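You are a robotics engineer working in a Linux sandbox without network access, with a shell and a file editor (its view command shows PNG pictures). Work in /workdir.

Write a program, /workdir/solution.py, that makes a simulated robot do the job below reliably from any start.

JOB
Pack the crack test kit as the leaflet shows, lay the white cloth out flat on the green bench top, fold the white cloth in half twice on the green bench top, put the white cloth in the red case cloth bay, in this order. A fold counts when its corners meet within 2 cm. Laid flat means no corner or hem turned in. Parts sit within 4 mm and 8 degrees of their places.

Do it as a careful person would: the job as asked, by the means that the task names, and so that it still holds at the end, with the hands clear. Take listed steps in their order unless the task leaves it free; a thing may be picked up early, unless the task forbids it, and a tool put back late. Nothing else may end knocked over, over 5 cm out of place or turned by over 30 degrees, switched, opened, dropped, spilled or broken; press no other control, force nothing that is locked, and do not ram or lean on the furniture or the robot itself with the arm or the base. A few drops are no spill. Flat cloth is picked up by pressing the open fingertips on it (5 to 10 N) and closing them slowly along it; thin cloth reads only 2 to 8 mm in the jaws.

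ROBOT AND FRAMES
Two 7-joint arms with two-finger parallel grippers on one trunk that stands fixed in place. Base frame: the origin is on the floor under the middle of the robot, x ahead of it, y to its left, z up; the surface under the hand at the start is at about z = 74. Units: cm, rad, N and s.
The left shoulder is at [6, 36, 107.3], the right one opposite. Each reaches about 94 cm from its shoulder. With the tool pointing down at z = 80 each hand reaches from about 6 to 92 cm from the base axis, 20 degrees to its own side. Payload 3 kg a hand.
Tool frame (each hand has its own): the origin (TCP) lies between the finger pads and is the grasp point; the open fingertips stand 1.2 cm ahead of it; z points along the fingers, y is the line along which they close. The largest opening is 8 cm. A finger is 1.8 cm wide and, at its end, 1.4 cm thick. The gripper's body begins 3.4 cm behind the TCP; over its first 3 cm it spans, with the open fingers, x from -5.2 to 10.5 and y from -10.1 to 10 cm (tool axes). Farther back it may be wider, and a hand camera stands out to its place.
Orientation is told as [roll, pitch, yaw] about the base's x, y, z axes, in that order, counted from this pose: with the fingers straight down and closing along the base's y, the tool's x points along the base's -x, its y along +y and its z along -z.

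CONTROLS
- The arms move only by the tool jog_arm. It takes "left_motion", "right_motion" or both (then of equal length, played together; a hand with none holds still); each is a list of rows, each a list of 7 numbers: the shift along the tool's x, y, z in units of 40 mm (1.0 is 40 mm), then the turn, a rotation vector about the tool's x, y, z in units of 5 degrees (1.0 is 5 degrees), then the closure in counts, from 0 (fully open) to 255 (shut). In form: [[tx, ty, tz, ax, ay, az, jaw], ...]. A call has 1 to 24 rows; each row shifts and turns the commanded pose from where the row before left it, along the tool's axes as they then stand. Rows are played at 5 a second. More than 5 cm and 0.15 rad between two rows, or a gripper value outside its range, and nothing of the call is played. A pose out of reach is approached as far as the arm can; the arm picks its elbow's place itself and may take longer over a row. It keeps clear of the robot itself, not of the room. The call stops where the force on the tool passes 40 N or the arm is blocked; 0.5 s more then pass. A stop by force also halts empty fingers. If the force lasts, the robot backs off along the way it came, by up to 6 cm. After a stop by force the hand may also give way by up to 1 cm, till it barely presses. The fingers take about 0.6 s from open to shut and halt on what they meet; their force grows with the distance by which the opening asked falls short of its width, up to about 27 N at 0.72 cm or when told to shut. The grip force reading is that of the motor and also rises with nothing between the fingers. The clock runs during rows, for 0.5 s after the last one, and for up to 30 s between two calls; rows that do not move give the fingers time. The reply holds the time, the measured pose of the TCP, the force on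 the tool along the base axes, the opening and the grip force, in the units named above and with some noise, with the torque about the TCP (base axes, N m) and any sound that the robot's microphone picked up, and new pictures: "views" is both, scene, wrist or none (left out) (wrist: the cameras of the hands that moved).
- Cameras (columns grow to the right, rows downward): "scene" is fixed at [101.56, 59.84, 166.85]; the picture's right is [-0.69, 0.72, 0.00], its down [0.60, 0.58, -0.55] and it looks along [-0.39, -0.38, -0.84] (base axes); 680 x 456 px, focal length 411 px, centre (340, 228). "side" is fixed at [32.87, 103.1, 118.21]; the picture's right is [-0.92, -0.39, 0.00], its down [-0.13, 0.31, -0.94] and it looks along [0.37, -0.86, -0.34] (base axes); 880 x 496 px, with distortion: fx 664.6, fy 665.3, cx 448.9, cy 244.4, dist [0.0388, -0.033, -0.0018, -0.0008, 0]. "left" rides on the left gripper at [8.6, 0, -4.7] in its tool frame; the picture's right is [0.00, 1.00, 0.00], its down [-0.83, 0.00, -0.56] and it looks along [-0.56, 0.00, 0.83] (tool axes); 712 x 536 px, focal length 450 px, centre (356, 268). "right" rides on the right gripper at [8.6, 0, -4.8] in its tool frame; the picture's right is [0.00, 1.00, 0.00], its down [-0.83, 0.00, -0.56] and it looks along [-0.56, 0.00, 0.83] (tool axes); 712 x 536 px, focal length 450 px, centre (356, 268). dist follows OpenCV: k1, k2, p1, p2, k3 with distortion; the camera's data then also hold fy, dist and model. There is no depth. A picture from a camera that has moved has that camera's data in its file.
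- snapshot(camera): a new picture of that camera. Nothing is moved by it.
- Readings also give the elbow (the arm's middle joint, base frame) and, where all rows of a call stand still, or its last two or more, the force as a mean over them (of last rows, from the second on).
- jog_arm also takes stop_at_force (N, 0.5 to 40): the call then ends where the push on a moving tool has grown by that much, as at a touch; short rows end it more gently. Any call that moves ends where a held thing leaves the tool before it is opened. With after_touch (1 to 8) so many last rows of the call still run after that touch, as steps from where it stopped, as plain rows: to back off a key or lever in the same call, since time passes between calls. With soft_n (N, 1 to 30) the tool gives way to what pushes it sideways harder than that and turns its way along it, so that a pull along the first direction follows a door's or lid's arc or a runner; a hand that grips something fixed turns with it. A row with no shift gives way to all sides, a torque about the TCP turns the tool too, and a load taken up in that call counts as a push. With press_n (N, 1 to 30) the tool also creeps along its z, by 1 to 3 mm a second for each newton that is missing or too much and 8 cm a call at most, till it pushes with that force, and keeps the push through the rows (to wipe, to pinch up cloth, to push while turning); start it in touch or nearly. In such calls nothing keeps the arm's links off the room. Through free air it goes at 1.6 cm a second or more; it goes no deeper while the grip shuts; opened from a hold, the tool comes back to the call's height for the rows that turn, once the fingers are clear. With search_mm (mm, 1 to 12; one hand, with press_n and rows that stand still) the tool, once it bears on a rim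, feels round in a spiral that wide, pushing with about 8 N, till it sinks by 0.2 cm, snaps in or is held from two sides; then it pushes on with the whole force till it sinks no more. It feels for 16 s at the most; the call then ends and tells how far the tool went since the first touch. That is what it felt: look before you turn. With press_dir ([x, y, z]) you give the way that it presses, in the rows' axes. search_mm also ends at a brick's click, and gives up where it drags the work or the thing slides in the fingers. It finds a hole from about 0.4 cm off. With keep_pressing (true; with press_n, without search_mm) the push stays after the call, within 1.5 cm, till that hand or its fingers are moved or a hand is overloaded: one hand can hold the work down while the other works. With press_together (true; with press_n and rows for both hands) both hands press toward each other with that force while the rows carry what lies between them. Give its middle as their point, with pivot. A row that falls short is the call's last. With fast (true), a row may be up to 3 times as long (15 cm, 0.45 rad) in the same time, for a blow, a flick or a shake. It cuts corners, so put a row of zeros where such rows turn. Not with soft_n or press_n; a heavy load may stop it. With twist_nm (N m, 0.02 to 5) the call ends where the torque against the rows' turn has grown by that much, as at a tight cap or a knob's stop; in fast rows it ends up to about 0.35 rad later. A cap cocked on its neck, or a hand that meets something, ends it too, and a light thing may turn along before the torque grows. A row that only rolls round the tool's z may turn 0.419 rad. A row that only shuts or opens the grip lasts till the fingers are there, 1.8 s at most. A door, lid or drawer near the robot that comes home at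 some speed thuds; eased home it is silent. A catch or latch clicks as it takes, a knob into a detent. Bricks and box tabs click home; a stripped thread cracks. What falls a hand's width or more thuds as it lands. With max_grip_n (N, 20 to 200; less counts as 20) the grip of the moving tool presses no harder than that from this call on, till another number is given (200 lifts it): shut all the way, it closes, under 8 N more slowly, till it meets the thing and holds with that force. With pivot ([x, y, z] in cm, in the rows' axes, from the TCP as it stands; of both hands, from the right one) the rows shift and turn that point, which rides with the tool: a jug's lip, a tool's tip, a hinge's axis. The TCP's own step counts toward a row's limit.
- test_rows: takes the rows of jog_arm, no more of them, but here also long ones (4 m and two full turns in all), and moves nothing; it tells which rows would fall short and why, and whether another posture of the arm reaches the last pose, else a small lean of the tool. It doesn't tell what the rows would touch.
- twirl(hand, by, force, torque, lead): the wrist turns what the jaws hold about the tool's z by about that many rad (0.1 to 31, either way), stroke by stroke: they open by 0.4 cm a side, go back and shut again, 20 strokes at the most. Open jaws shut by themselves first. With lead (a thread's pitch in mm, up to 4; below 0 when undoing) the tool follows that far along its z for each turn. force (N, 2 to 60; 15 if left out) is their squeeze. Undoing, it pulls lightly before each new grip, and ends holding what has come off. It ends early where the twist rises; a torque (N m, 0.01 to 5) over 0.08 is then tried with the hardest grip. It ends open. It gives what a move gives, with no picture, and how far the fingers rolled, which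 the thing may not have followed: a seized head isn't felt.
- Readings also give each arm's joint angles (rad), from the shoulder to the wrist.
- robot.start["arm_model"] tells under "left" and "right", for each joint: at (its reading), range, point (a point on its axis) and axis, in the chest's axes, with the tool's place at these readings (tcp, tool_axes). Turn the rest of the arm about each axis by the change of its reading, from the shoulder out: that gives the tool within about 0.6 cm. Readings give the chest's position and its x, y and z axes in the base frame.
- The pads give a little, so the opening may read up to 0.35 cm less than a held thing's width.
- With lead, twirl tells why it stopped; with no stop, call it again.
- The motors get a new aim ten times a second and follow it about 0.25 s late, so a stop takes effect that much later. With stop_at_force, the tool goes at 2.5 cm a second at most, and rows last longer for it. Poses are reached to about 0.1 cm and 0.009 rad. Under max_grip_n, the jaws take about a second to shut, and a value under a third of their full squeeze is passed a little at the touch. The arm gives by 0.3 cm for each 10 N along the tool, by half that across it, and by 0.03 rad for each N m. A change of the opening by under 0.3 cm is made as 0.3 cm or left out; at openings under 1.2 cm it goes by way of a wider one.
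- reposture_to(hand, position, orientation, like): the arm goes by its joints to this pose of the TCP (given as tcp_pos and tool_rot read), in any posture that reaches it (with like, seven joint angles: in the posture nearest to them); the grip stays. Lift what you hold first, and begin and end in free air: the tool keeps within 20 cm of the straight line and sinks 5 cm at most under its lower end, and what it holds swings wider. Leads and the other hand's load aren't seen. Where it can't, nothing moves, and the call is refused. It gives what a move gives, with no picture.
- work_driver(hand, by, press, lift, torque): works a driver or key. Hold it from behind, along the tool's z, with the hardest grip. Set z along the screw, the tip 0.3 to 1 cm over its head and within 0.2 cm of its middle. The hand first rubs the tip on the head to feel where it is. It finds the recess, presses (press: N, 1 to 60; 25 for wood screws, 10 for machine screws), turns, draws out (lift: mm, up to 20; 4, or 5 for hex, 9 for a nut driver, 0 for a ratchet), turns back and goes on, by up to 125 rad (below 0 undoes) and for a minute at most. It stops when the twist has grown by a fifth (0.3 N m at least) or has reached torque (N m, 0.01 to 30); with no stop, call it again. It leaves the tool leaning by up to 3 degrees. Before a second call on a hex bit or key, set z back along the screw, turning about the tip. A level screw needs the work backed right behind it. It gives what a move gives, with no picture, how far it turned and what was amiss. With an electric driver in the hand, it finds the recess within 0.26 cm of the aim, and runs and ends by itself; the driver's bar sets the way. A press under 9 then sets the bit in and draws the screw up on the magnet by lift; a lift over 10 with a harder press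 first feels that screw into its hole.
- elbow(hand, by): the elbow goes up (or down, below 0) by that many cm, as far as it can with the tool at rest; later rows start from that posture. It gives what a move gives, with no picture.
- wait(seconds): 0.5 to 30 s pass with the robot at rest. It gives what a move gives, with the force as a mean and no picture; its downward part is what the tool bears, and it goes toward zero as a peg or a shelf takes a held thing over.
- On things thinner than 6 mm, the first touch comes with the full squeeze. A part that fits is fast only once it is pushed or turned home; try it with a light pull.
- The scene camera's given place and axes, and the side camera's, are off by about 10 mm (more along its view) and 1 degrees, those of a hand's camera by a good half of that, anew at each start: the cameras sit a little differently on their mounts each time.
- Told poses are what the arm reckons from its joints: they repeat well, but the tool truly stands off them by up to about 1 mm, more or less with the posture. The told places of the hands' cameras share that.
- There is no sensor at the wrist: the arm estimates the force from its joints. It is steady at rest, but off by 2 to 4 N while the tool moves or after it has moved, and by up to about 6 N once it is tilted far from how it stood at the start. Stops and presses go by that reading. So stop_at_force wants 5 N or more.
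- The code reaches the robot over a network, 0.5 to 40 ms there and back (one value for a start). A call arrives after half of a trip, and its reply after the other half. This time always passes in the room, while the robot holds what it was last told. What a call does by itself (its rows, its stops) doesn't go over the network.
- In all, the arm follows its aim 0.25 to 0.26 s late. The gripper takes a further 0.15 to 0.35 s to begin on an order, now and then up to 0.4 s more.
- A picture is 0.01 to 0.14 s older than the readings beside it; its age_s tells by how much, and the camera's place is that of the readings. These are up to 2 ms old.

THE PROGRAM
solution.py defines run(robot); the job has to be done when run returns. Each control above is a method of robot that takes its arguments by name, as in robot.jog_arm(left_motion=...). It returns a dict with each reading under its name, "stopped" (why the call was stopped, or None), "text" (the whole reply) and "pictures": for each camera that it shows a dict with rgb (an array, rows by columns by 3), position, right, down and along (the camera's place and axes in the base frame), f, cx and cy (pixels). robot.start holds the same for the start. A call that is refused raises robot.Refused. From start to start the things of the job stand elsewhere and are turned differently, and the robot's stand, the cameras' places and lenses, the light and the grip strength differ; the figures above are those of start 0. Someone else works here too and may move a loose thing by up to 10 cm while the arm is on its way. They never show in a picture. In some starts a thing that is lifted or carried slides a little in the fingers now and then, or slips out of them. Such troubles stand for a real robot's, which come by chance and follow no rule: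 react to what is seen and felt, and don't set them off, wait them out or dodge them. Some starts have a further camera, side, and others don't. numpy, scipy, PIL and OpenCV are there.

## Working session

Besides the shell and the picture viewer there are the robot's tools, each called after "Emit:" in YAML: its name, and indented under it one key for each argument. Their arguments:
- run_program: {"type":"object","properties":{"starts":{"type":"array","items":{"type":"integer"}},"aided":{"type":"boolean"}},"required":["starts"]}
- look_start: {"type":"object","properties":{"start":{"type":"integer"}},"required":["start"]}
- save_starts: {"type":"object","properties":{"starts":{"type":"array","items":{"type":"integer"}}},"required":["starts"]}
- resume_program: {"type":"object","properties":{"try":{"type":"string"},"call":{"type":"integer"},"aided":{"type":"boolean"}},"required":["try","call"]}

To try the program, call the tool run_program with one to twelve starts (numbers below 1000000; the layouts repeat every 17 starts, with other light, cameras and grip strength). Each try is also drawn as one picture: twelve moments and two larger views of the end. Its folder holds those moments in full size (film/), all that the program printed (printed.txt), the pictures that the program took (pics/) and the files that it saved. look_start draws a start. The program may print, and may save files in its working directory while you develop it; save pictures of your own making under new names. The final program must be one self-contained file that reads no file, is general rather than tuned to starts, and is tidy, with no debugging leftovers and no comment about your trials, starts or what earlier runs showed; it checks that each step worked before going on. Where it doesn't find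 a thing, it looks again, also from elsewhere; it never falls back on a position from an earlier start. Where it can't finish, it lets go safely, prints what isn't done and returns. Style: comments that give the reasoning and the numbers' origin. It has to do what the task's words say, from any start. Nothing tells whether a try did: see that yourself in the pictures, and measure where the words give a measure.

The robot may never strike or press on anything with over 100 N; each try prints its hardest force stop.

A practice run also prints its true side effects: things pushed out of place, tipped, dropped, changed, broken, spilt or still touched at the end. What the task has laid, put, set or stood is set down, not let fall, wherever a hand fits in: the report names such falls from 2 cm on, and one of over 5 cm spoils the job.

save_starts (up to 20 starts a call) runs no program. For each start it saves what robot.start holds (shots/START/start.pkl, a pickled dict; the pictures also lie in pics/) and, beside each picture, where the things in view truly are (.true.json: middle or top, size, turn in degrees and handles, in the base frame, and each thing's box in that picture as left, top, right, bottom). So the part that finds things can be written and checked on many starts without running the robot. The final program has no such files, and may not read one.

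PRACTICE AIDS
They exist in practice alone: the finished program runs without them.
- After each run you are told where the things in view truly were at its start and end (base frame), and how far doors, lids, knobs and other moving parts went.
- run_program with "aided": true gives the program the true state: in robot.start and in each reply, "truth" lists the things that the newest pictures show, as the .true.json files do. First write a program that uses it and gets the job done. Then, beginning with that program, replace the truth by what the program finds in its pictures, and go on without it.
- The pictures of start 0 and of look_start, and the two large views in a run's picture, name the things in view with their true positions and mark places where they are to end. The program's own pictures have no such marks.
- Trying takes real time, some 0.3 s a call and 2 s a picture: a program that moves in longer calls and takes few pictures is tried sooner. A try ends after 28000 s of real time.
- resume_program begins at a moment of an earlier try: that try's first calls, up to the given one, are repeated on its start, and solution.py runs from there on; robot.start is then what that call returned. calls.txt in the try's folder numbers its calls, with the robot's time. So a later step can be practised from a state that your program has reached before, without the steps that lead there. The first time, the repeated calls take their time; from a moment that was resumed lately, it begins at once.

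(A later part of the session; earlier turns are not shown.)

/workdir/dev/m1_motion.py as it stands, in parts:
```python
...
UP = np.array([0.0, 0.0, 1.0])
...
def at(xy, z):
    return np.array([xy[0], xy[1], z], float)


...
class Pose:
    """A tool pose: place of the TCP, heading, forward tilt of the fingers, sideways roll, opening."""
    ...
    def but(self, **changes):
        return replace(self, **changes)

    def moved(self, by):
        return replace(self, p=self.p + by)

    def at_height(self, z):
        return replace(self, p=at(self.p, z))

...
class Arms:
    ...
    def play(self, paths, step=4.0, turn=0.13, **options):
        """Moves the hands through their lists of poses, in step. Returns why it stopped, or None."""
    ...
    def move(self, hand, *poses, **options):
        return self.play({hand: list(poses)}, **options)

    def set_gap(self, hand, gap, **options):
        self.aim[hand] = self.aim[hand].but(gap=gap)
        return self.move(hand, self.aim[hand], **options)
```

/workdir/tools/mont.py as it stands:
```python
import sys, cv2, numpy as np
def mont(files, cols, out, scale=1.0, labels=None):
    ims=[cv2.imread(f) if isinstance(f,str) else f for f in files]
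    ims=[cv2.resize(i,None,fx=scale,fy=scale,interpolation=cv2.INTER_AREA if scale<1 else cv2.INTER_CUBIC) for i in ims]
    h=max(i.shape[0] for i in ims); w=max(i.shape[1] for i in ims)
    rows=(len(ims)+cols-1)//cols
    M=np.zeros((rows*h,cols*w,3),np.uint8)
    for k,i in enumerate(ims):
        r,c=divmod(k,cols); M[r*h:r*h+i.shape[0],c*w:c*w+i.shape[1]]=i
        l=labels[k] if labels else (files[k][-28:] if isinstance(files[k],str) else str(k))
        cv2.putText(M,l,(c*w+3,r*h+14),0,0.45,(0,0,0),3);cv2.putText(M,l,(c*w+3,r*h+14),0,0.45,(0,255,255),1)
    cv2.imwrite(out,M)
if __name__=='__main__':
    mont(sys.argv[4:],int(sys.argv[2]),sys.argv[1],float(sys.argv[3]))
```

```bash
cd /workdir; cat runs/005_start2/printed.txt | cut -c1-220; tail -3 runs/005_start2/calls.txt
```

```text
at blue cleaner can 6.1 [62.74, -0.89, 87.25] [0.002, -0.002, -0.4] [0.1, -0.6, 1.6] [0.06, 0.05, 0.26] 6.5 0.1  
grip 7.7 [62.72, -0.91, 87.24] [0.002, -0.002, -0.4] [0.1, -0.7, 1.5] [0.07, 0.05, 0.28] 4.86 19.8  
  err [ 0.099 -0.003]
  err [-0.011 -0.003]
hover 14.8 [67.41, 40.43, 91.58] [0.0, 0.0, -0.002] [-0.5, -1.1, -0.8] [-0.05, 0.2, 0.35] 4.86 20.0  
down to 87.70 19.1 [67.47, 40.45, 87.67] [0.002, 0.0, -0.002] [-0.7, 0.1, 1.4] [0.03, 0.1, 0.33] 4.86 20.3 stopped in row 17 (left hand): the force on the tool changed by as much as was asked; the  
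open 20.2 [67.39, 40.36, 87.67] [0.002, 0.0, -0.002] [-0.3, 0.1, 1.4] [0.01, 0.16, 0.25] 5.85 0.1  
at red dye can 26.6 [53.63, 5.84, 87.3] [0.002, 0.0, -0.396] [0.3, -1.6, 1.1] [0.18, 0.25, 0.37] 6.55 0.0  
grip 28.2 [53.63, 5.79, 87.24] [0.002, 0.0, -0.396] [0.1, -1.3, 0.8] [0.18, 0.24, 0.26] 4.86 19.7  
  err [-0.021  0.   ]
hover 33.9 [67.35, 30.9, 91.61] [0.002, -0.004, 0.002] [-0.8, -0.1, -0.4] [-0.02, 0.09, 0.25] 4.86 20.0  
down to 87.70 38.2 [67.44, 30.93, 87.64] [-0.002, 0.002, 0.002] [-0.5, -1.1, 0.0] [0.05, 0.12, 0.17] 4.86 20.1 stopped in row 17 (left hand): the force on the tool changed by as much as was asked; the  
open 39.3 [67.36, 30.87, 87.67] [-0.002, 0.002, 0.002] [-0.5, -0.6, 1.2] [0.07, 0.2, 0.17] 5.85 0.0  
at white developer can 45.7 [44.26, 0.66, 87.31] [0.002, -0.002, -0.4] [0.2, -0.8, 0.6] [-0.02, 0.03, 0.28] 6.55 0.0  
grip 47.5 [44.25, 0.66, 87.3] [0.0, -0.004, -0.4] [0.0, -0.8, 0.5] [0.01, 0.04, 0.28] 4.88 19.9  
  err [ 0.015 -0.093]
  err [ 0.121 -0.003]
  err [ 0.011 -0.013]
hover 54.8 [67.48, 21.36, 91.6] [0.004, 0.002, 0.0] [0.1, -0.9, -0.1] [0.05, 0.02, 0.16] 4.88 20.0  
down to 87.70 59.1 [67.5, 21.31, 87.69] [0.004, 0.002, 0.0] [0.3, 0.8, 0.0] [-0.16, 0.26, 0.29] 4.88 19.8 stopped in row 17 (left hand): the force on the tool changed by as much as was asked; the  
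open 60.5 [67.5, 21.31, 87.69] [0.004, 0.002, 0.0] [0.7, 0.6, 0.2] [-0.19, 0.24, 0.29] 5.78 0.1  
at inspection torch 65.9 [71.44, 9.25, 83.77] [-0.002, -0.299, -0.395] [-0.3, 0.1, 2.2] [-0.02, 0.04, 0.21] 3.99 0.1  
grip 67.0 [71.44, 9.24, 83.77] [-0.002, -0.299, -0.396] [-0.2, 0.0, 1.9] [-0.05, 0.1, 0.17] 2.36 19.7  
  err [0.071 0.031]
  err [-0.019 -0.058]
  err [-0.009 -0.048]
hover 74.1 [59.59, 18.58, 86.38] [0.0, -0.298, 0.002] [-0.5, -1.3, 0.5] [0.15, 0.02, 0.27] 2.36 20.1  
down to 84.10 77.0 [59.69, 18.51, 84.15] [0.002, -0.298, 0.0] [0.0, -1.6, 1.4] [0.15, 0.13, 0.34] 2.36 20.0 stopped in row 11 (left hand): the force on the tool changed by as much as was asked; the  
open 78.7 [59.69, 18.52, 84.15] [0.0, -0.298, 0.0] [-0.1, -1.8, 1.7] [0.12, 0.14, 0.34] 3.25 0.0  
at stand magnifier 85.3 [55.28, -7.45, 77.75] [0.002, -0.297, -0.403] [-0.5, -0.3, 2.4] [0.14, 0.15, 0.15] 4.45 0.1  
grip 86.7 [55.27, -7.45, 77.75] [0.002, -0.297, -0.403] [-0.5, -0.4, 2.4] [0.14, 0.18, 0.13] 2.93 20.0  
  err [0.024 0.067]
  err [0.024 0.057]
  err [ 0.014 -0.003]
hover 95.7 [53.42, 18.56, 80.44] [0.0, -0.297, -0.002] [-0.3, -0.8, -0.1] [0.13, 0.11, 0.3] 2.93 20.1  
down to 78.10 98.5 [53.48, 18.61, 78.19] [0.0, -0.297, -0.002] [0.5, -0.9, 2.4] [0.06, 0.17, 0.31] 2.93 19.5 stopped in row 11 (left hand): the force on the tool changed by as much as was asked; the  
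open 99.6 [53.47, 18.61, 78.18] [0.0, -0.297, -0.002] [0.2, -0.9, 2.0] [0.07, 0.19, 0.3] 3.72 0.1  
at brass block brush 107.7 [42.85, -10.86, 77.52] [0.0, 0.0, 1.222] [0.0, 0.0, 1.8] [0.09, 0.07, 0.3] 4.03 0.1  
grip 108.8 [42.87, -10.83, 77.57] [0.0, 0.0, 1.222] [0.2, 0.2, 3.2] [-0.01, -0.03, 0.16] 2.56 19.8  
  err [-0.02  0.03]
hover 116.6 [44.58, 18.52, 80.26] [0.0, 0.004, 0.0] [-0.9, -0.5, 1.3] [0.02, 0.03, 0.27] 2.55 19.4  
down to 78.00 118.5 [44.61, 18.49, 79.15] [-0.003, 0.0, 0.002] [-0.1, 0.8, 2.1] [-0.09, 0.09, 0.15] 2.55 19.8 stopped in row 7 (left hand): the force on the tool changed by as much as was asked; the c 
search 128.0 [44.65, 18.74, 78.89] [-0.007, -0.005, -0.003] [-0.4, 0.4, 2.1] [0.0, 0.19, 0.04] 2.55 19.9 stopped in row 2 (left hand): it sank and bears again, or is held from two sides; the comm 
0.171]
right_elbow: [-0.8, -36.49, 139.2]
left joints allow a turn about the tool's z of: [4.887, -2.443]
the left tool went since the first touch: [0.03, 0.27, -0.22]
chest position: [0.01, -0.03, 107.3]
chest axes: [[1.0, 0.0, 0.0], [0.0, 1.0, 0.0002], [0.0, -0.0002, 1.0]]
stopped in row 2 (left hand): it sank and bears again, or is held from two sides; the commanded pose is now the measured one
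open 129.4 [44.65, 18.75, 78.89] [-0.007, -0.005, -0.002] [0.4, 0.7, 1.5] [-0.03, 0.18, 0.03] 3.34 0.1  
77 130.5 s snapshot
78 132.7 s jog_arm
79 132.7 s snapshot
```

```bash
cd /workdir/runs/005_start2/pics; ls *left.png | tr '\n' ' '; python3 /workdir/tools/mont.py /workdir/view/a.png 4 0.68 $(ls *left.png | sed -n '2,3p;9p;11,12p;14,15p;17,20p') ../film/11*
```

```text
000_left.png 003_left.png 011_left.png 016_left.png 019_left.png 025_left.png 030_left.png 033_left.png 041_left.png 046_left.png 049_left.png 057_left.png 062_left.png 065_left.png 074_left.png 079_left.png 082_left.png 089_left.png 095_left.png 097_left.png 
```

View /workdir/view/a.png

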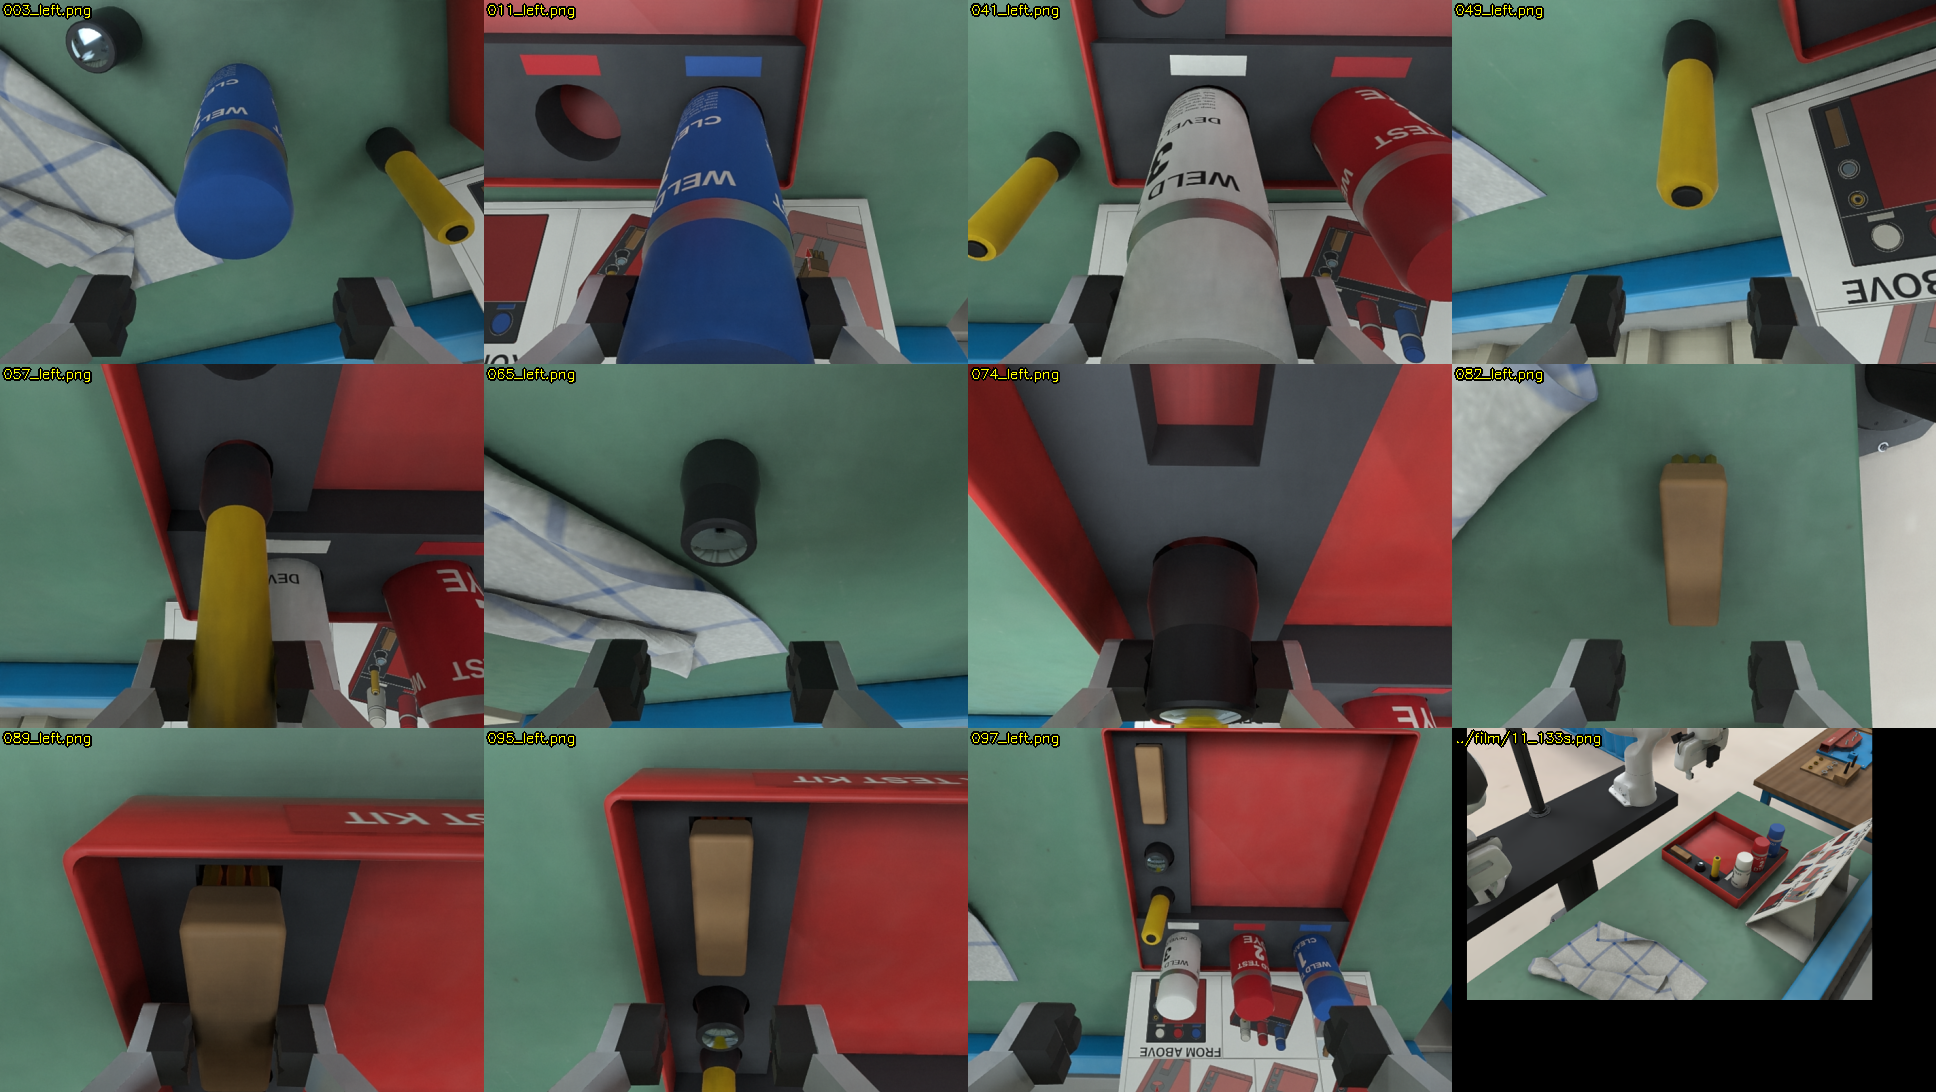

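```bash
cd /workdir
cat > dev/t_util.py <<'E'

def pr(A, tag, h='right'):
    l = A.reply; print(tag, l['t'], l[h+'_tcp_pos'], l[h+'_tool_rot'], l[h+'_wrist_force'], l[h+'_width'], l[h+'_grip_force'], (l['stopped'] or '')[:70])

def cloth(A, cam, tag=''):
    r = A.robot.snapshot(camera=cam)
    for t in r['truth']:
        if t['name'] == 'white cloth':
            print('  cloth', tag, cam, t['own_corners'], t['lies_open'], t['top_z']); A.C = np.array(t['own_corners']); return A.C
    print('  cloth not seen', cam)

def over(xy, dist=42, yaw=0.0, lean=0.0):
    q = Pose(np.zeros(3), yaw, lean - 0.59); R = q.axes
    return q.but(p=at(xy, 74) - dist * R @ np.array([-.56, 0, .83]) - R @ np.array([8.6, 0, -4.7]))

def pinch(A, h, xy, yaw, gap=3.0, tilt=0.0, n=6, press=7):
    g = Pose(at(xy, 77.0), yaw, tilt, gap=gap)
    A.move(h, g.at_height(max(84, min(A.aim[h].p[2], 90))), g.at_height(79)); A.move(h, g.at_height(74.6), step=0.4, stop_at_force=6); pr(A, 'touch', h)
    g = A.aim[h]
    A.move(h, g, g, *[g.but(gap=gap * (1 - i / n)) for i in range(1, n + 1)], g.but(gap=0), g.but(gap=0), press_n=press); pr(A, 'pinch', h)
E
cat > dev/t1.py <<'E'

def run(robot):
    A = Arms(robot); h = 'right'
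    A.move(h, over((60, -25))); C = cloth(A, h)
    a = C[0, :2] + [0, 2.2]
    pinch(A, h, a, math.pi / 2 * 1.0); cloth(A, h)
    A.move(h, A.aim[h].moved(UP * 3), step=1); pr(A, 'up'); cloth(A, h); cloth(A, 'scene')
    A.move(h, A.aim[h].but(p=np.array([46., -15, 82])), step=1.5); pr(A, 'mv'); cloth(A, 'scene')
    A.move(h, A.aim[h].but(p=np.array([44., -8, 76.5])), step=1.5); pr(A, 'mv'); cloth(A, 'scene')
    A.move(h, A.aim[h].but(p=np.array([44., 4, 76.])), step=1.5); pr(A, 'mv'); cloth(A, 'scene')
    A.set_gap(h, 3); A.move(h, A.aim[h].moved(UP * 6), over((60, -15))); cloth(A, h)
E
cat dev/m1_motion.py dev/t_util.py dev/t1.py > solution.py
```

```text
(no output)
```

Emit:
resume_program:
  try: "005_start2"
  call: 79
  aided: true

```text
start 2: the program ran to its end; ended at 162 s after 18 calls; force stops 0; side effects: none; picture: runs/006_start2/film.png
truly, at the start (base frame, cm): blue cleaner can middle [62.7, -0.9, 81.5], turned 39.0 degrees; red dye can middle [53.6, 5.8, 81.5], turned -50.0 degrees; white developer can middle [44.2, 0.7, 81.5], turned -156.0 degrees; inspection torch middle [71.4, 9.2, 79.6], turned 99.0 degrees; stand magnifier middle [55.2, -7.4, 76.3], turned -77.0 degrees; brass block brush middle [42.8, -10.8, 76.0], turned -20.0 degrees; white cloth middle [60.1, -25.0, 74.6], its own corners [[48.9, -22.8, 74.2], [40.4, -38.3, 74.1], [73.2, -30.1, 74.1], [80.2, -10.2, 74.1]], 54% lying open; green bench top top [65.5, 0.0, 74.0], turned -90.0 degrees; red case cloth bay top [50.9, 33.8, 74.4], turned -90.0 degrees; red case middle [55.5, 30.0, 76.4], turned -90.0 degrees; test kit leaflet middle [86.1, 32.7, 87.3], turned -89.0 degrees
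truly, at the end (base frame, cm): blue cleaner can middle [67.4, 40.4, 81.9], turned 62.0 degrees; red dye can middle [67.4, 30.9, 81.9], turned -28.0 degrees; white developer can middle [67.4, 21.4, 81.9], turned -134.0 degrees; inspection torch middle [59.6, 18.5, 80.0], turned 122.0 degrees; stand magnifier middle [53.3, 18.7, 76.7], turned -54.0 degrees; brass block brush middle [44.7, 18.7, 76.4], turned -90.0 degrees; white cloth middle [50.1, -7.8, 74.5], its own corners [[44.0, 1.5, 75.4], [29.4, -7.7, 69.1], [58.3, -19.7, 74.1], [74.3, -5.5, 74.1]], 54% lying open; green bench top top [65.5, 0.0, 74.0], turned -90.0 degrees; red case cloth bay top [50.9, 33.9, 74.4], turned -90.0 degrees; red case middle [55.5, 30.0, 76.4], turned -90.0 degrees
  cloth  right [[48.9, -22.8, 74.2], [40.4, -38.3, 74.1], [73.2, -30.1, 74.1], [80.2, -10.2, 74.1]] 0.54 76.4
touch 142.6 [49.02, -20.65, 75.52] [-0.002, 0.0, 1.573] [-0.5, -1.5, 3.3] 3.0 0.1 stopped in row 11 (right hand): the force on the tool changed by as mu
pinch 145.7 [49.02, -20.65, 75.48] [-0.003, 0.0, 1.574] [1.2, -1.2, 7.9] 0.25 20.5 
  cloth  right [[49.0, -23.0, 75.3], [40.4, -38.2, 74.1], [73.2, -30.1, 74.1], [80.1, -10.1, 74.1]] 0.53 76.5
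up 146.8 [48.87, -20.69, 78.15] [0.002, 0.002, 1.574] [-1.3, -0.4, 1.6] 0.25 20.2 
  cloth  right [[48.8, -23.0, 78.0], [40.4, -38.2, 74.1], [73.2, -30.1, 74.1], [80.1, -10.1, 74.1]] 0.53 78.5
  cloth  scene [[48.8, -23.0, 78.0], [40.4, -38.2, 74.1], [73.2, -30.1, 74.1], [80.1, -10.1, 74.1]] 0.53 78.5
mv 148.4 [45.92, -15.02, 81.68] [0.0, 0.003, 1.574] [-0.4, -1.4, 1.7] 0.25 19.7 
  cloth  scene [[45.9, -17.3, 81.5], [35.6, -30.8, 74.1], [69.3, -28.4, 74.1], [78.0, -9.1, 74.1]] 0.52 81.6
mv 150.3 [43.93, -8.03, 76.2] [0.0, 0.002, 1.574] [-0.4, -0.6, 1.7] 0.25 20.3 
  cloth  scene [[43.9, -10.3, 76.0], [31.7, -24.6, 74.1], [65.3, -26.3, 74.1], [76.7, -8.3, 74.1]] 0.53 76.8
mv 152.7 [43.88, 3.98, 75.67] [0.0, 0.003, 1.574] [1.4, -0.4, 2.3] 0.25 20.4 
  cloth  scene [[43.8, 1.7, 75.5], [29.3, -8.0, 69.0], [58.3, -19.6, 74.1], [74.2, -5.4, 74.1]] 0.52 76.5
  cloth  right [[44.0, 1.5, 75.4], [29.4, -7.7, 69.1], [58.3, -19.7, 74.1], [74.3, -5.5, 74.1]] 0.54 76.5
```

```bash
cd /workdir; R=$(ls -d runs/* | tail -1); echo $R; ls $R/pics | grep png | tr '\n' ' '; python3 tools/mont.py view/a.png 4 0.68 $(ls $R/pics/*.png | grep -v /000_)
```

```text
runs/006_start2
098_left.png 101_right.png 106_right.png 108_right.png 109_scene.png 111_scene.png 113_scene.png 115_scene.png 119_right.png 
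```

View /workdir/view/a.png

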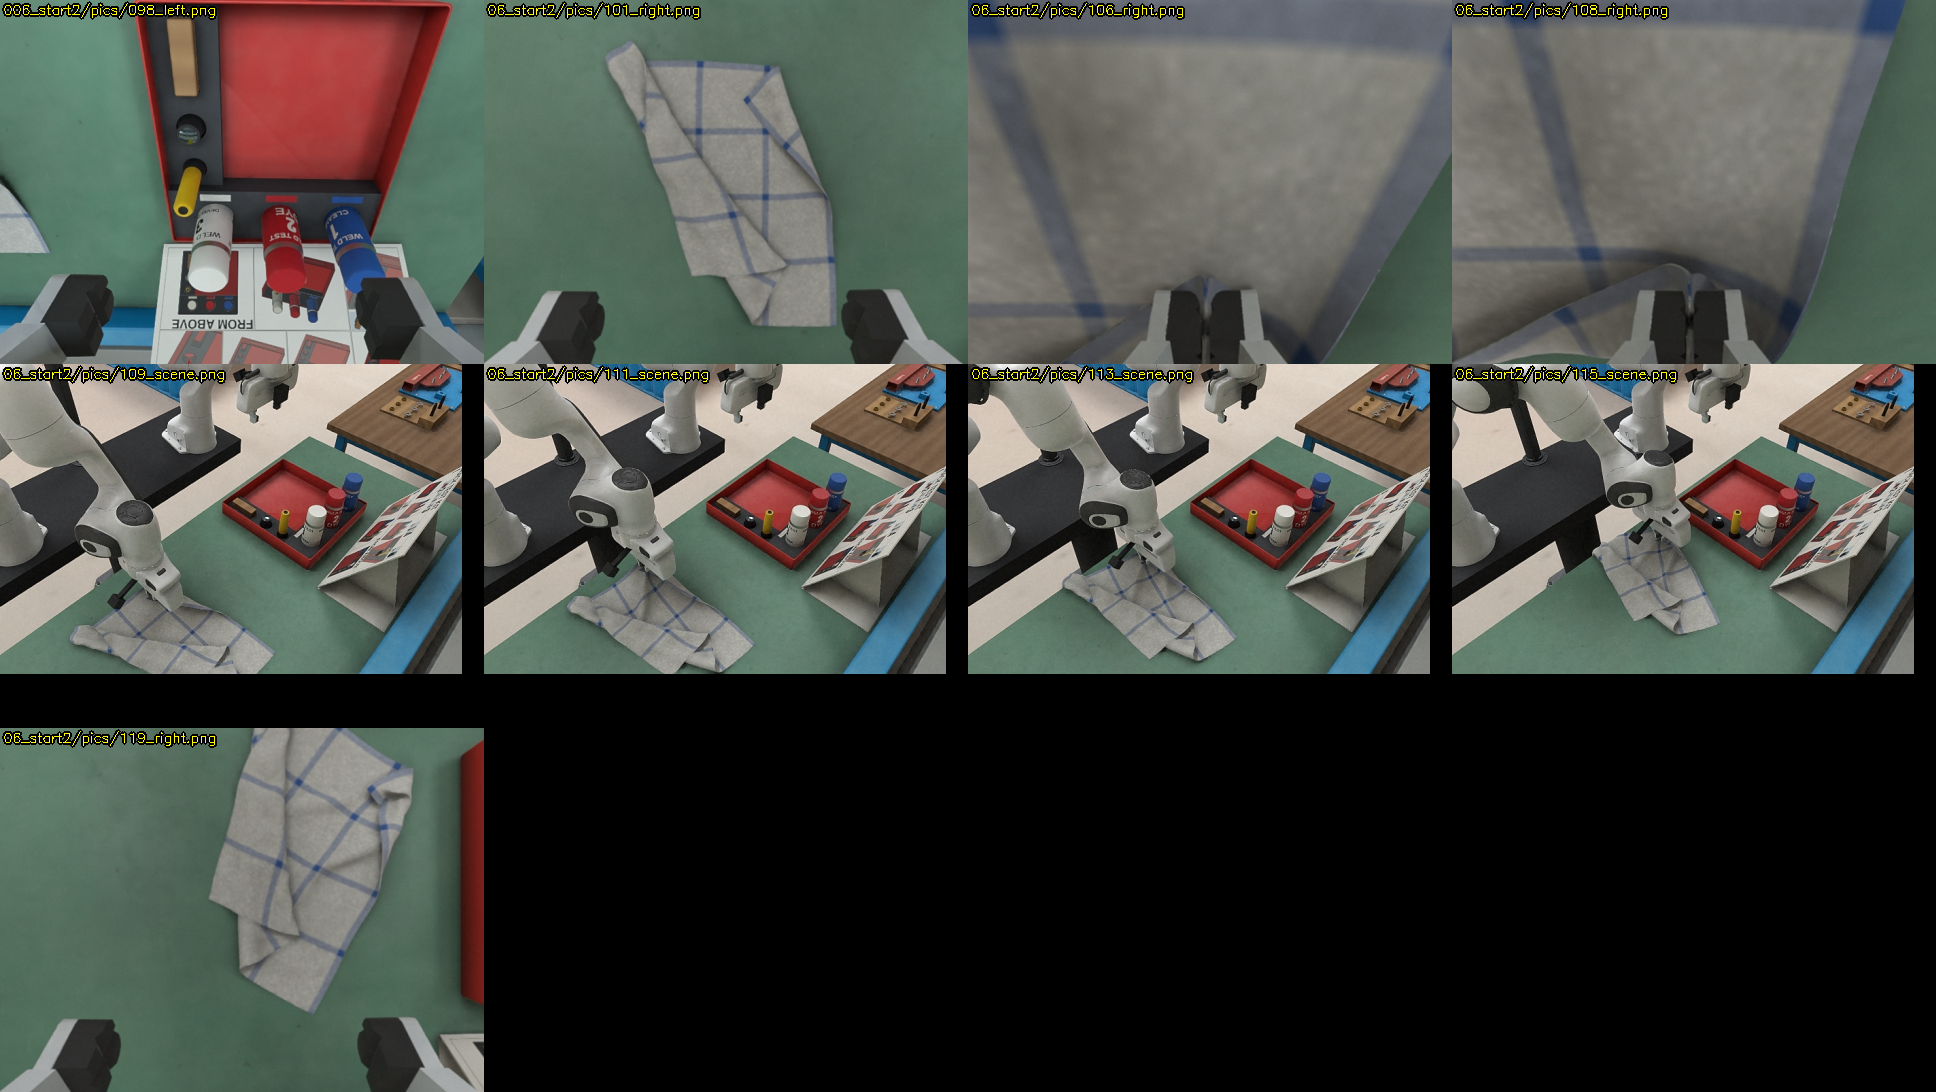

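```bash
cd /workdir; cat > tools/last.sh <<'E'
cd /workdir; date; R=$(ls -d runs/* | tail -1); echo $R; tail -1 $R/calls.txt; python3 tools/mont.py view/a.png ${1:-4} ${2:-0.66} $(ls $R/pics/*.png | grep -v /000_ | tail -n +${3:-2})
E
cat > dev/t1.py <<'E'

def run(robot):
    A = Arms(robot); H = math.pi / 2
    def both(l, r, **k):
        A.play({'left': l, 'right': r}, **k); pr(A, 'L', 'left'); pr(A, 'R')
    A.move('right', Pose(np.array([42., -40, 90]), H))
    pinch(A, 'right', (41.6, -39.3), H); cloth(A, 'right')
    A.move('right', A.aim['right'].moved(np.array([0, -3, 3.])), step=1)
    A.move('left', Pose(np.array([45., -15, 95]), -H))
    pinch(A, 'left', (45.2, -19.5), -H); cloth(A, 'left')
    L, R = A.aim['left'], A.aim['right']
    P = lambda x, z, s: ([L.but(p=np.array([x, -12 + s / 2, z]))], [R.but(p=np.array([x, -12 - s / 2, z]))])
    both([L.moved(UP * 10)], [R.moved(UP * 7)], step=2)
    both(*P(45, 100, 22), step=3); cloth(A, 'side')
    both(*P(40, 114, 22), step=3); cloth(A, 'side'); cloth(A, 'scene')
    both(*P(40, 114, 30), step=0.4, stop_at_force=6); cloth(A, 'scene')
    s = A.aim['left'].p[1] - A.aim['right'].p[1] - 1
    both(*P(36, 108, s), step=2); cloth(A, 'side')
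    both(*P(52, 95, s), step=2); cloth(A, 'side')
    both(*P(70, 77, s), step=2); cloth(A, 'side')
    both([A.aim['left'].but(gap=3)], [A.aim['right'].but(gap=3)])
    both([A.aim['left'].moved(UP * 22), Pose(np.array([45., 25, 108]))], [A.aim['right'].moved(UP * 22), over((55, -12))]); cloth(A, 'right')
E
cat dev/m1_motion.py dev/t_util.py dev/t1.py > solution.py
```

```text
(no output)
```

Emit:
resume_program:
  try: "005_start2"
  call: 79
  aided: true

```text
start 2: the program ran to its end; ended at 182 s after 28 calls; force stops 0; side effects: none; picture: runs/007_start2/film.png
truly, at the start (base frame, cm): blue cleaner can middle [62.7, -0.9, 81.5], turned 39.0 degrees; red dye can middle [53.6, 5.8, 81.5], turned -50.0 degrees; white developer can middle [44.2, 0.7, 81.5], turned -156.0 degrees; inspection torch middle [71.4, 9.2, 79.6], turned 99.0 degrees; stand magnifier middle [55.2, -7.4, 76.3], turned -77.0 degrees; brass block brush middle [42.8, -10.8, 76.0], turned -20.0 degrees; white cloth middle [60.1, -25.0, 74.6], its own corners [[48.9, -22.8, 74.2], [40.4, -38.3, 74.1], [73.2, -30.1, 74.1], [80.2, -10.2, 74.1]], 54% lying open; green bench top top [65.5, 0.0, 74.0], turned -90.0 degrees; red case cloth bay top [50.9, 33.8, 74.4], turned -90.0 degrees; red case middle [55.5, 30.0, 76.4], turned -90.0 degrees; test kit leaflet middle [86.1, 32.7, 87.3], turned -89.0 degrees
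truly, at the end (base frame, cm): blue cleaner can middle [67.4, 40.4, 81.9], turned 62.0 degrees; red dye can middle [67.4, 30.9, 81.9], turned -28.0 degrees; white developer can middle [67.4, 21.4, 81.9], turned -134.0 degrees; inspection torch middle [59.6, 18.5, 80.0], turned 122.0 degrees; stand magnifier middle [53.3, 18.7, 76.7], turned -54.0 degrees; brass block brush middle [44.7, 18.7, 76.4], turned -90.0 degrees; white cloth middle [54.8, -9.5, 74.3], its own corners [[70.7, -2.2, 74.1], [73.2, -24.5, 74.1], [41.1, -27.8, 74.1], [43.2, 8.6, 74.1]], 82% lying open; green bench top top [65.5, 0.0, 74.0], turned -90.0 degrees; red case cloth bay top [50.9, 33.9, 74.4], turned -90.0 degrees; red case middle [55.5, 30.0, 76.4], turned -90.0 degrees
 [72.2, -30.6, 74.1], [79.2, -10.7, 74.1]] 0.53 78.3
L 162.5 [45.17, -19.47, 85.04] [-0.003, -0.004, -1.571] [-0.8, -0.3, 0.3] 0.29 20.0 
R 162.5 [41.59, -42.29, 85.32] [0.002, 0.0, 1.569] [0.0, -1.9, 1.7] 0.17 20.7 
L 164.8 [44.9, -1.0, 99.59] [-0.002, -0.004, -1.571] [-0.1, -1.4, 1.3] 0.29 20.0 
R 164.8 [45.01, -22.96, 99.92] [0.0, 0.0, 1.569] [-0.4, 0.0, 0.9] 0.17 20.1 
  cloth  side [[45.0, -4.4, 95.9], [44.9, -21.4, 98.5], [51.3, -16.1, 74.1], [66.0, -2.9, 74.1]] 0.26 99.9
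L 166.4 [40.01, -0.98, 113.63] [-0.003, -0.002, -1.571] [-0.3, -1.0, 0.5] 0.29 19.5 
R 166.4 [39.96, -22.93, 113.96] [0.0, -0.002, 1.567] [1.1, -0.1, 0.1] 0.17 20.5 
  cloth  side [[41.9, -4.0, 110.8], [39.9, -21.4, 112.6], [41.8, -26.8, 79.8], [45.6, -1.5, 76.5]] 0.11 113.9
  cloth  scene [[41.8, -4.0, 110.7], [39.9, -21.4, 112.6], [41.2, -26.7, 79.8], [45.9, -1.7, 76.5]] 0.11 113.9
L 168.9 [39.9, 2.06, 113.67] [-0.002, -0.005, -1.571] [0.1, -2.2, 1.1] 0.29 19.8 stopped in row 10 (right hand): the force on the tool changed by as mu
R 168.9 [40.02, -25.94, 113.92] [0.0, -0.001, 1.569] [-0.2, 2.8, -0.4] 0.19 20.5 stopped in row 10 (right hand): the force on the tool changed by as mu
  cloth  scene [[41.5, -1.2, 110.7], [39.9, -24.4, 112.6], [39.3, -27.9, 79.5], [46.2, 4.9, 76.6]] 0.09 113.9
L 170.2 [35.92, 1.6, 107.71] [-0.002, 0.0, -1.569] [-0.3, 0.1, 1.1] 0.29 20.1 
R 170.2 [35.97, -25.55, 107.88] [0.0, 0.0, 1.569] [0.7, -0.6, 0.8] 0.19 20.3 
  cloth  side [[37.6, -1.7, 104.8], [35.9, -24.0, 106.5], [38.1, -28.0, 74.1], [41.9, 8.4, 74.1]] 0.16 107.9
L 173.0 [51.82, 1.59, 94.69] [-0.002, 0.0, -1.571] [-1.0, 0.6, 0.3] 0.29 19.9 
R 173.0 [51.94, -25.61, 94.92] [0.0, 0.0, 1.567] [-0.8, -0.3, 0.8] 0.19 20.1 
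  cloth  side [[53.8, -1.5, 91.9], [51.8, -24.1, 93.6], [38.2, -28.0, 74.1], [41.7, 8.6, 74.1]] 0.42 94.9
L 176.3 [69.76, 1.63, 76.62] [-0.003, 0.0, -1.571] [0.0, -1.6, 1.0] 0.29 20.4 
R 176.3 [69.85, -25.6, 76.97] [0.0, 0.0, 1.569] [-1.1, -0.3, 1.6] 0.19 19.9 
  cloth  side [[70.5, -2.2, 74.4], [69.7, -24.1, 75.6], [41.1, -27.8, 74.1], [43.2, 8.6, 74.1]] 0.76 77.0
L 177.5 [69.74, 1.62, 76.63] [-0.003, 0.0, -1.571] [-0.1, -1.4, 0.9] 2.98 0.0 
R 177.5 [69.82, -25.6, 76.98] [0.0, 0.0, 1.569] [-1.2, -1.2, 1.5] 2.98 0.0 
L 181.8 [44.73, 25.09, 107.65] [0.004, -0.002, 0.002] [0.1, -1.2, 0.4] 7.96 0.1 
R 181.8 [59.3, -12.19, 107.36] [-0.007, 0.59, -0.007] [0.2, -1.4, -1.0] 7.98 0.0 
  cloth  right [[70.7, -2.2, 74.1], [73.2, -24.5, 74.1], [41.1, -27.8, 74.1], [43.2, 8.6, 74.1]] 0.82 76.3
```

```bash
cd /workdir; sh tools/last.sh 4 0.55; cat $(ls -d runs/* | tail -1)/printed.txt | head -12
```

```text
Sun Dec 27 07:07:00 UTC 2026
runs/007_start2
107 181.8 s snapshot
touch 139.8 [41.68, -39.29, 75.53] [-0.002, 0.003, 1.569] [-0.4, -1.2, 2.5] 2.96 0.1 stopped in row 11 (right hand): the force on the tool changed by as mu
pinch 143.1 [41.63, -39.31, 75.45] [-0.007, 0.0, 1.574] [0.7, -1.0, 7.8] 0.19 20.4 
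  cloth  right [[48.5, -22.9, 74.2], [41.5, -37.7, 74.1], [72.7, -30.4, 74.1], [79.8, -10.5, 74.1]] 0.54 76.4
touch 152.3 [45.23, -19.48, 75.46] [0.0, -0.002, -1.565] [1.0, -0.1, 1.7] 3.0 0.1 stopped in row 11 (left hand): the force on the tool changed by as muc
pinch 160.8 [45.25, -19.54, 75.4] [0.002, 0.004, -1.569] [0.8, 1.5, 8.2] 0.61 3.2 
  cloth  left [[47.0, -23.3, 74.8], [41.5, -40.7, 77.0], [72.2, -30.6, 74.1], [79.2, -10.7, 74.1]] 0.53 78.3
L 162.5 [45.17, -19.47, 85.04] [-0.003, -0.004, -1.571] [-0.8, -0.3, 0.3] 0.29 20.0 
R 162.5 [41.59, -42.29, 85.32] [0.002, 0.0, 1.569] [0.0, -1.9, 1.7] 0.17 20.7 
L 164.8 [44.9, -1.0, 99.59] [-0.002, -0.004, -1.571] [-0.1, -1.4, 1.3] 0.29 20.0 
R 164.8 [45.01, -22.96, 99.92] [0.0, 0.0, 1.569] [-0.4, 0.0, 0.9] 0.17 20.1 
  cloth  side [[45.0, -4.4, 95.9], [44.9, -21.4, 98.5], [51.3, -16.1, 74.1], [66.0, -2.9, 74.1]] 0.26 99.9
L 166.4 [40.01, -0.98, 113.63] [-0.003, -0.002, -1.571] [-0.3, -1.0, 0.5] 0.29 19.5 
```

View /workdir/view/a.png

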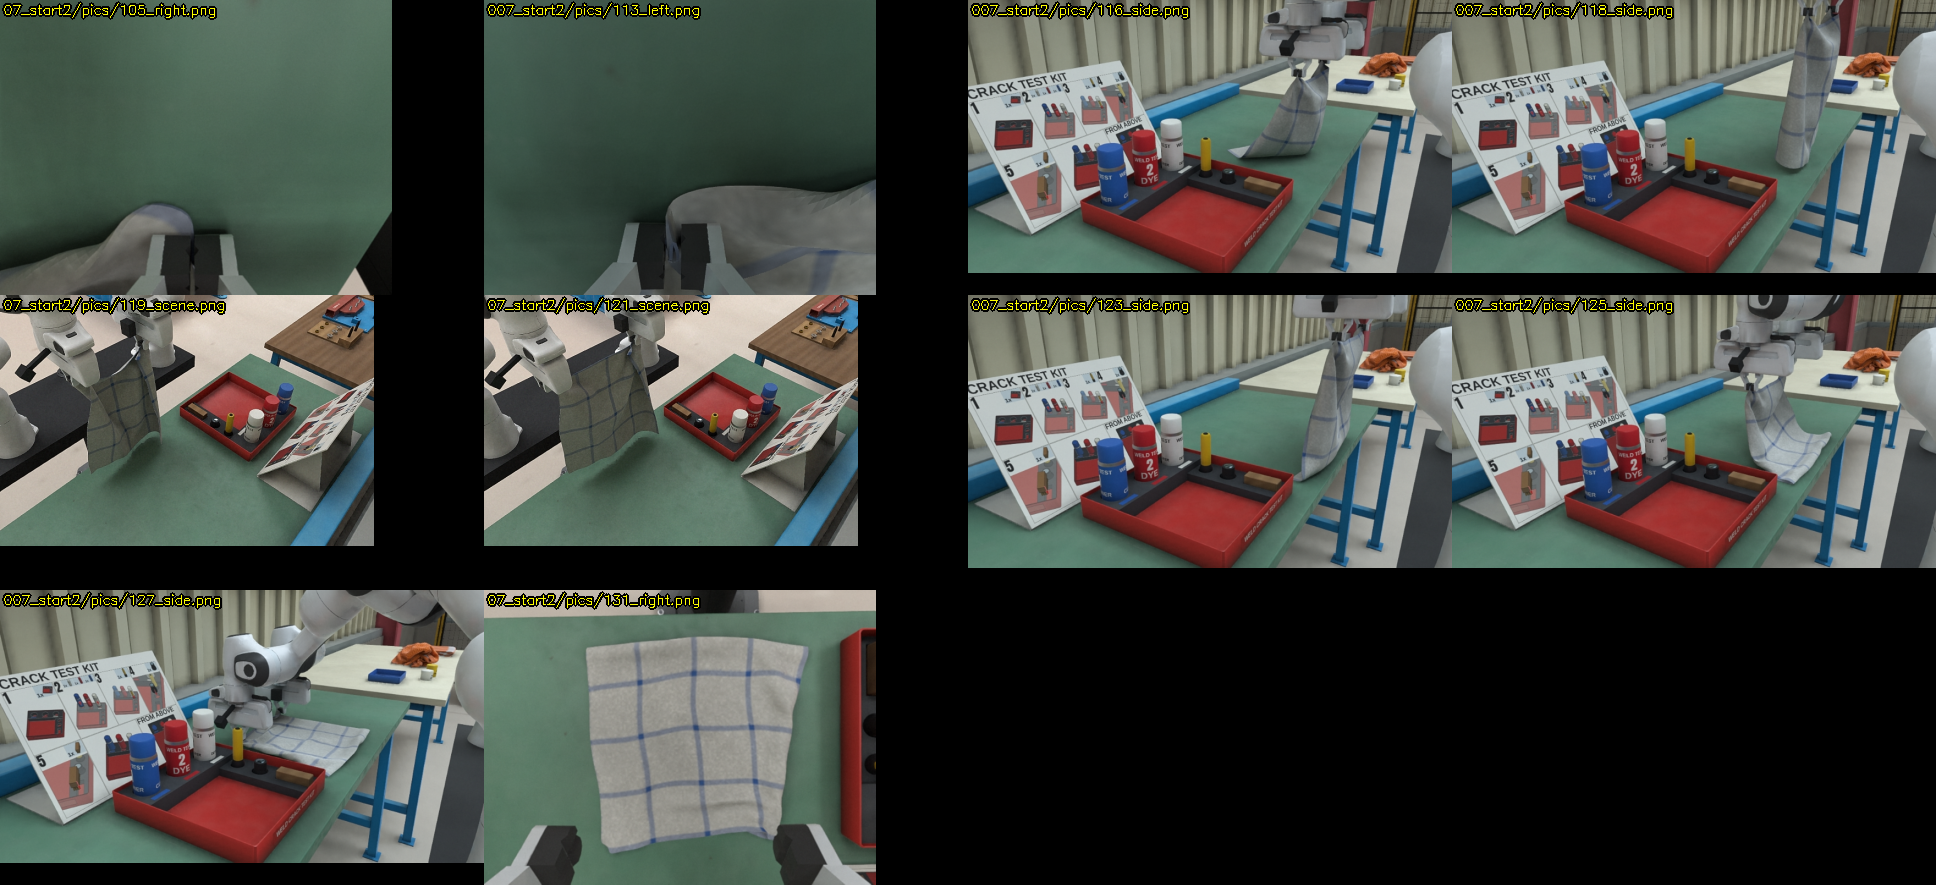

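```bash
cd /workdir
cat >> dev/t_util.py <<'E'

H = math.pi / 2
def both(A, l, r, **k):
    A.play({'left': l, 'right': r}, **k); pr(A, 'L', 'left'); pr(A, 'R')

def pinch2(A, l, r, press=7):
    both(A, [l.at_height(min(A.aim['left'].p[2], 92)), l.at_height(78)], [r.at_height(min(A.aim['right'].p[2], 92)), r.at_height(78)])
    A.play({'left': [l.at_height(75.7)], 'right': [r.at_height(75.7)]}, step=0.8)
    seq = lambda g: [g, g, g] + [g.but(gap=w) for w in np.arange(g.gap - .5, 1.2, -.5)] + [g.but(gap=0)] * 5
    both(A, seq(A.aim['left']), seq(A.aim['right']), press_n=press)
E
cat > dev/t1.py <<'E'

def run(robot):
    A = Arms(robot); C = cloth(A, 'right')
    d, c = C[3, :2], C[2, :2]
    pinch2(A, Pose(at(d + [1.3, -1.7], 76), -H, gap=3), Pose(at(c + [2.3, 1.6], 76), H, gap=3)); cloth(A, 'left'); cloth(A, 'right')
    L, R = A.aim['left'], A.aim['right']; y0 = -12
    P = lambda x, z, s, t=0: ([L.but(p=np.array([x, y0 + s / 2, z]), roll=t)], [R.but(p=np.array([x, y0 - s / 2, z]), roll=-t)])
    both(A, *P(50, 95, 31), step=3)
    both(A, *P(62, 114, 31), step=3); cloth(A, 'side')
    both(A, *P(62, 114, 38), step=0.4, stop_at_force=5); cloth(A, 'scene')
    s = A.aim['left'].p[1] - A.aim['right'].p[1] - 0.8
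    both(A, *P(77, 113, s, 0.3), step=2); cloth(A, 'side')
    both(A, *P(72, 106, s, 0.2), step=2); cloth(A, 'side')
    both(A, *P(55, 88, s), step=2); cloth(A, 'side')
    both(A, *P(43, 77.5, s), step=2); both(A, *P(39.5, 75.8, s), step=1); cloth(A, 'side')
    both(A, [A.aim['left'].but(gap=3)], [A.aim['right'].but(gap=3)])
    both(A, [A.aim['left'].moved(UP * 22), Pose(np.array([45., 25, 108]))], [A.aim['right'].moved(UP * 22), over((58, -12), 46)]); cloth(A, 'right')
E
cat dev/m1_motion.py dev/t_util.py dev/t1.py > solution.py
```

```text
(no output)
```

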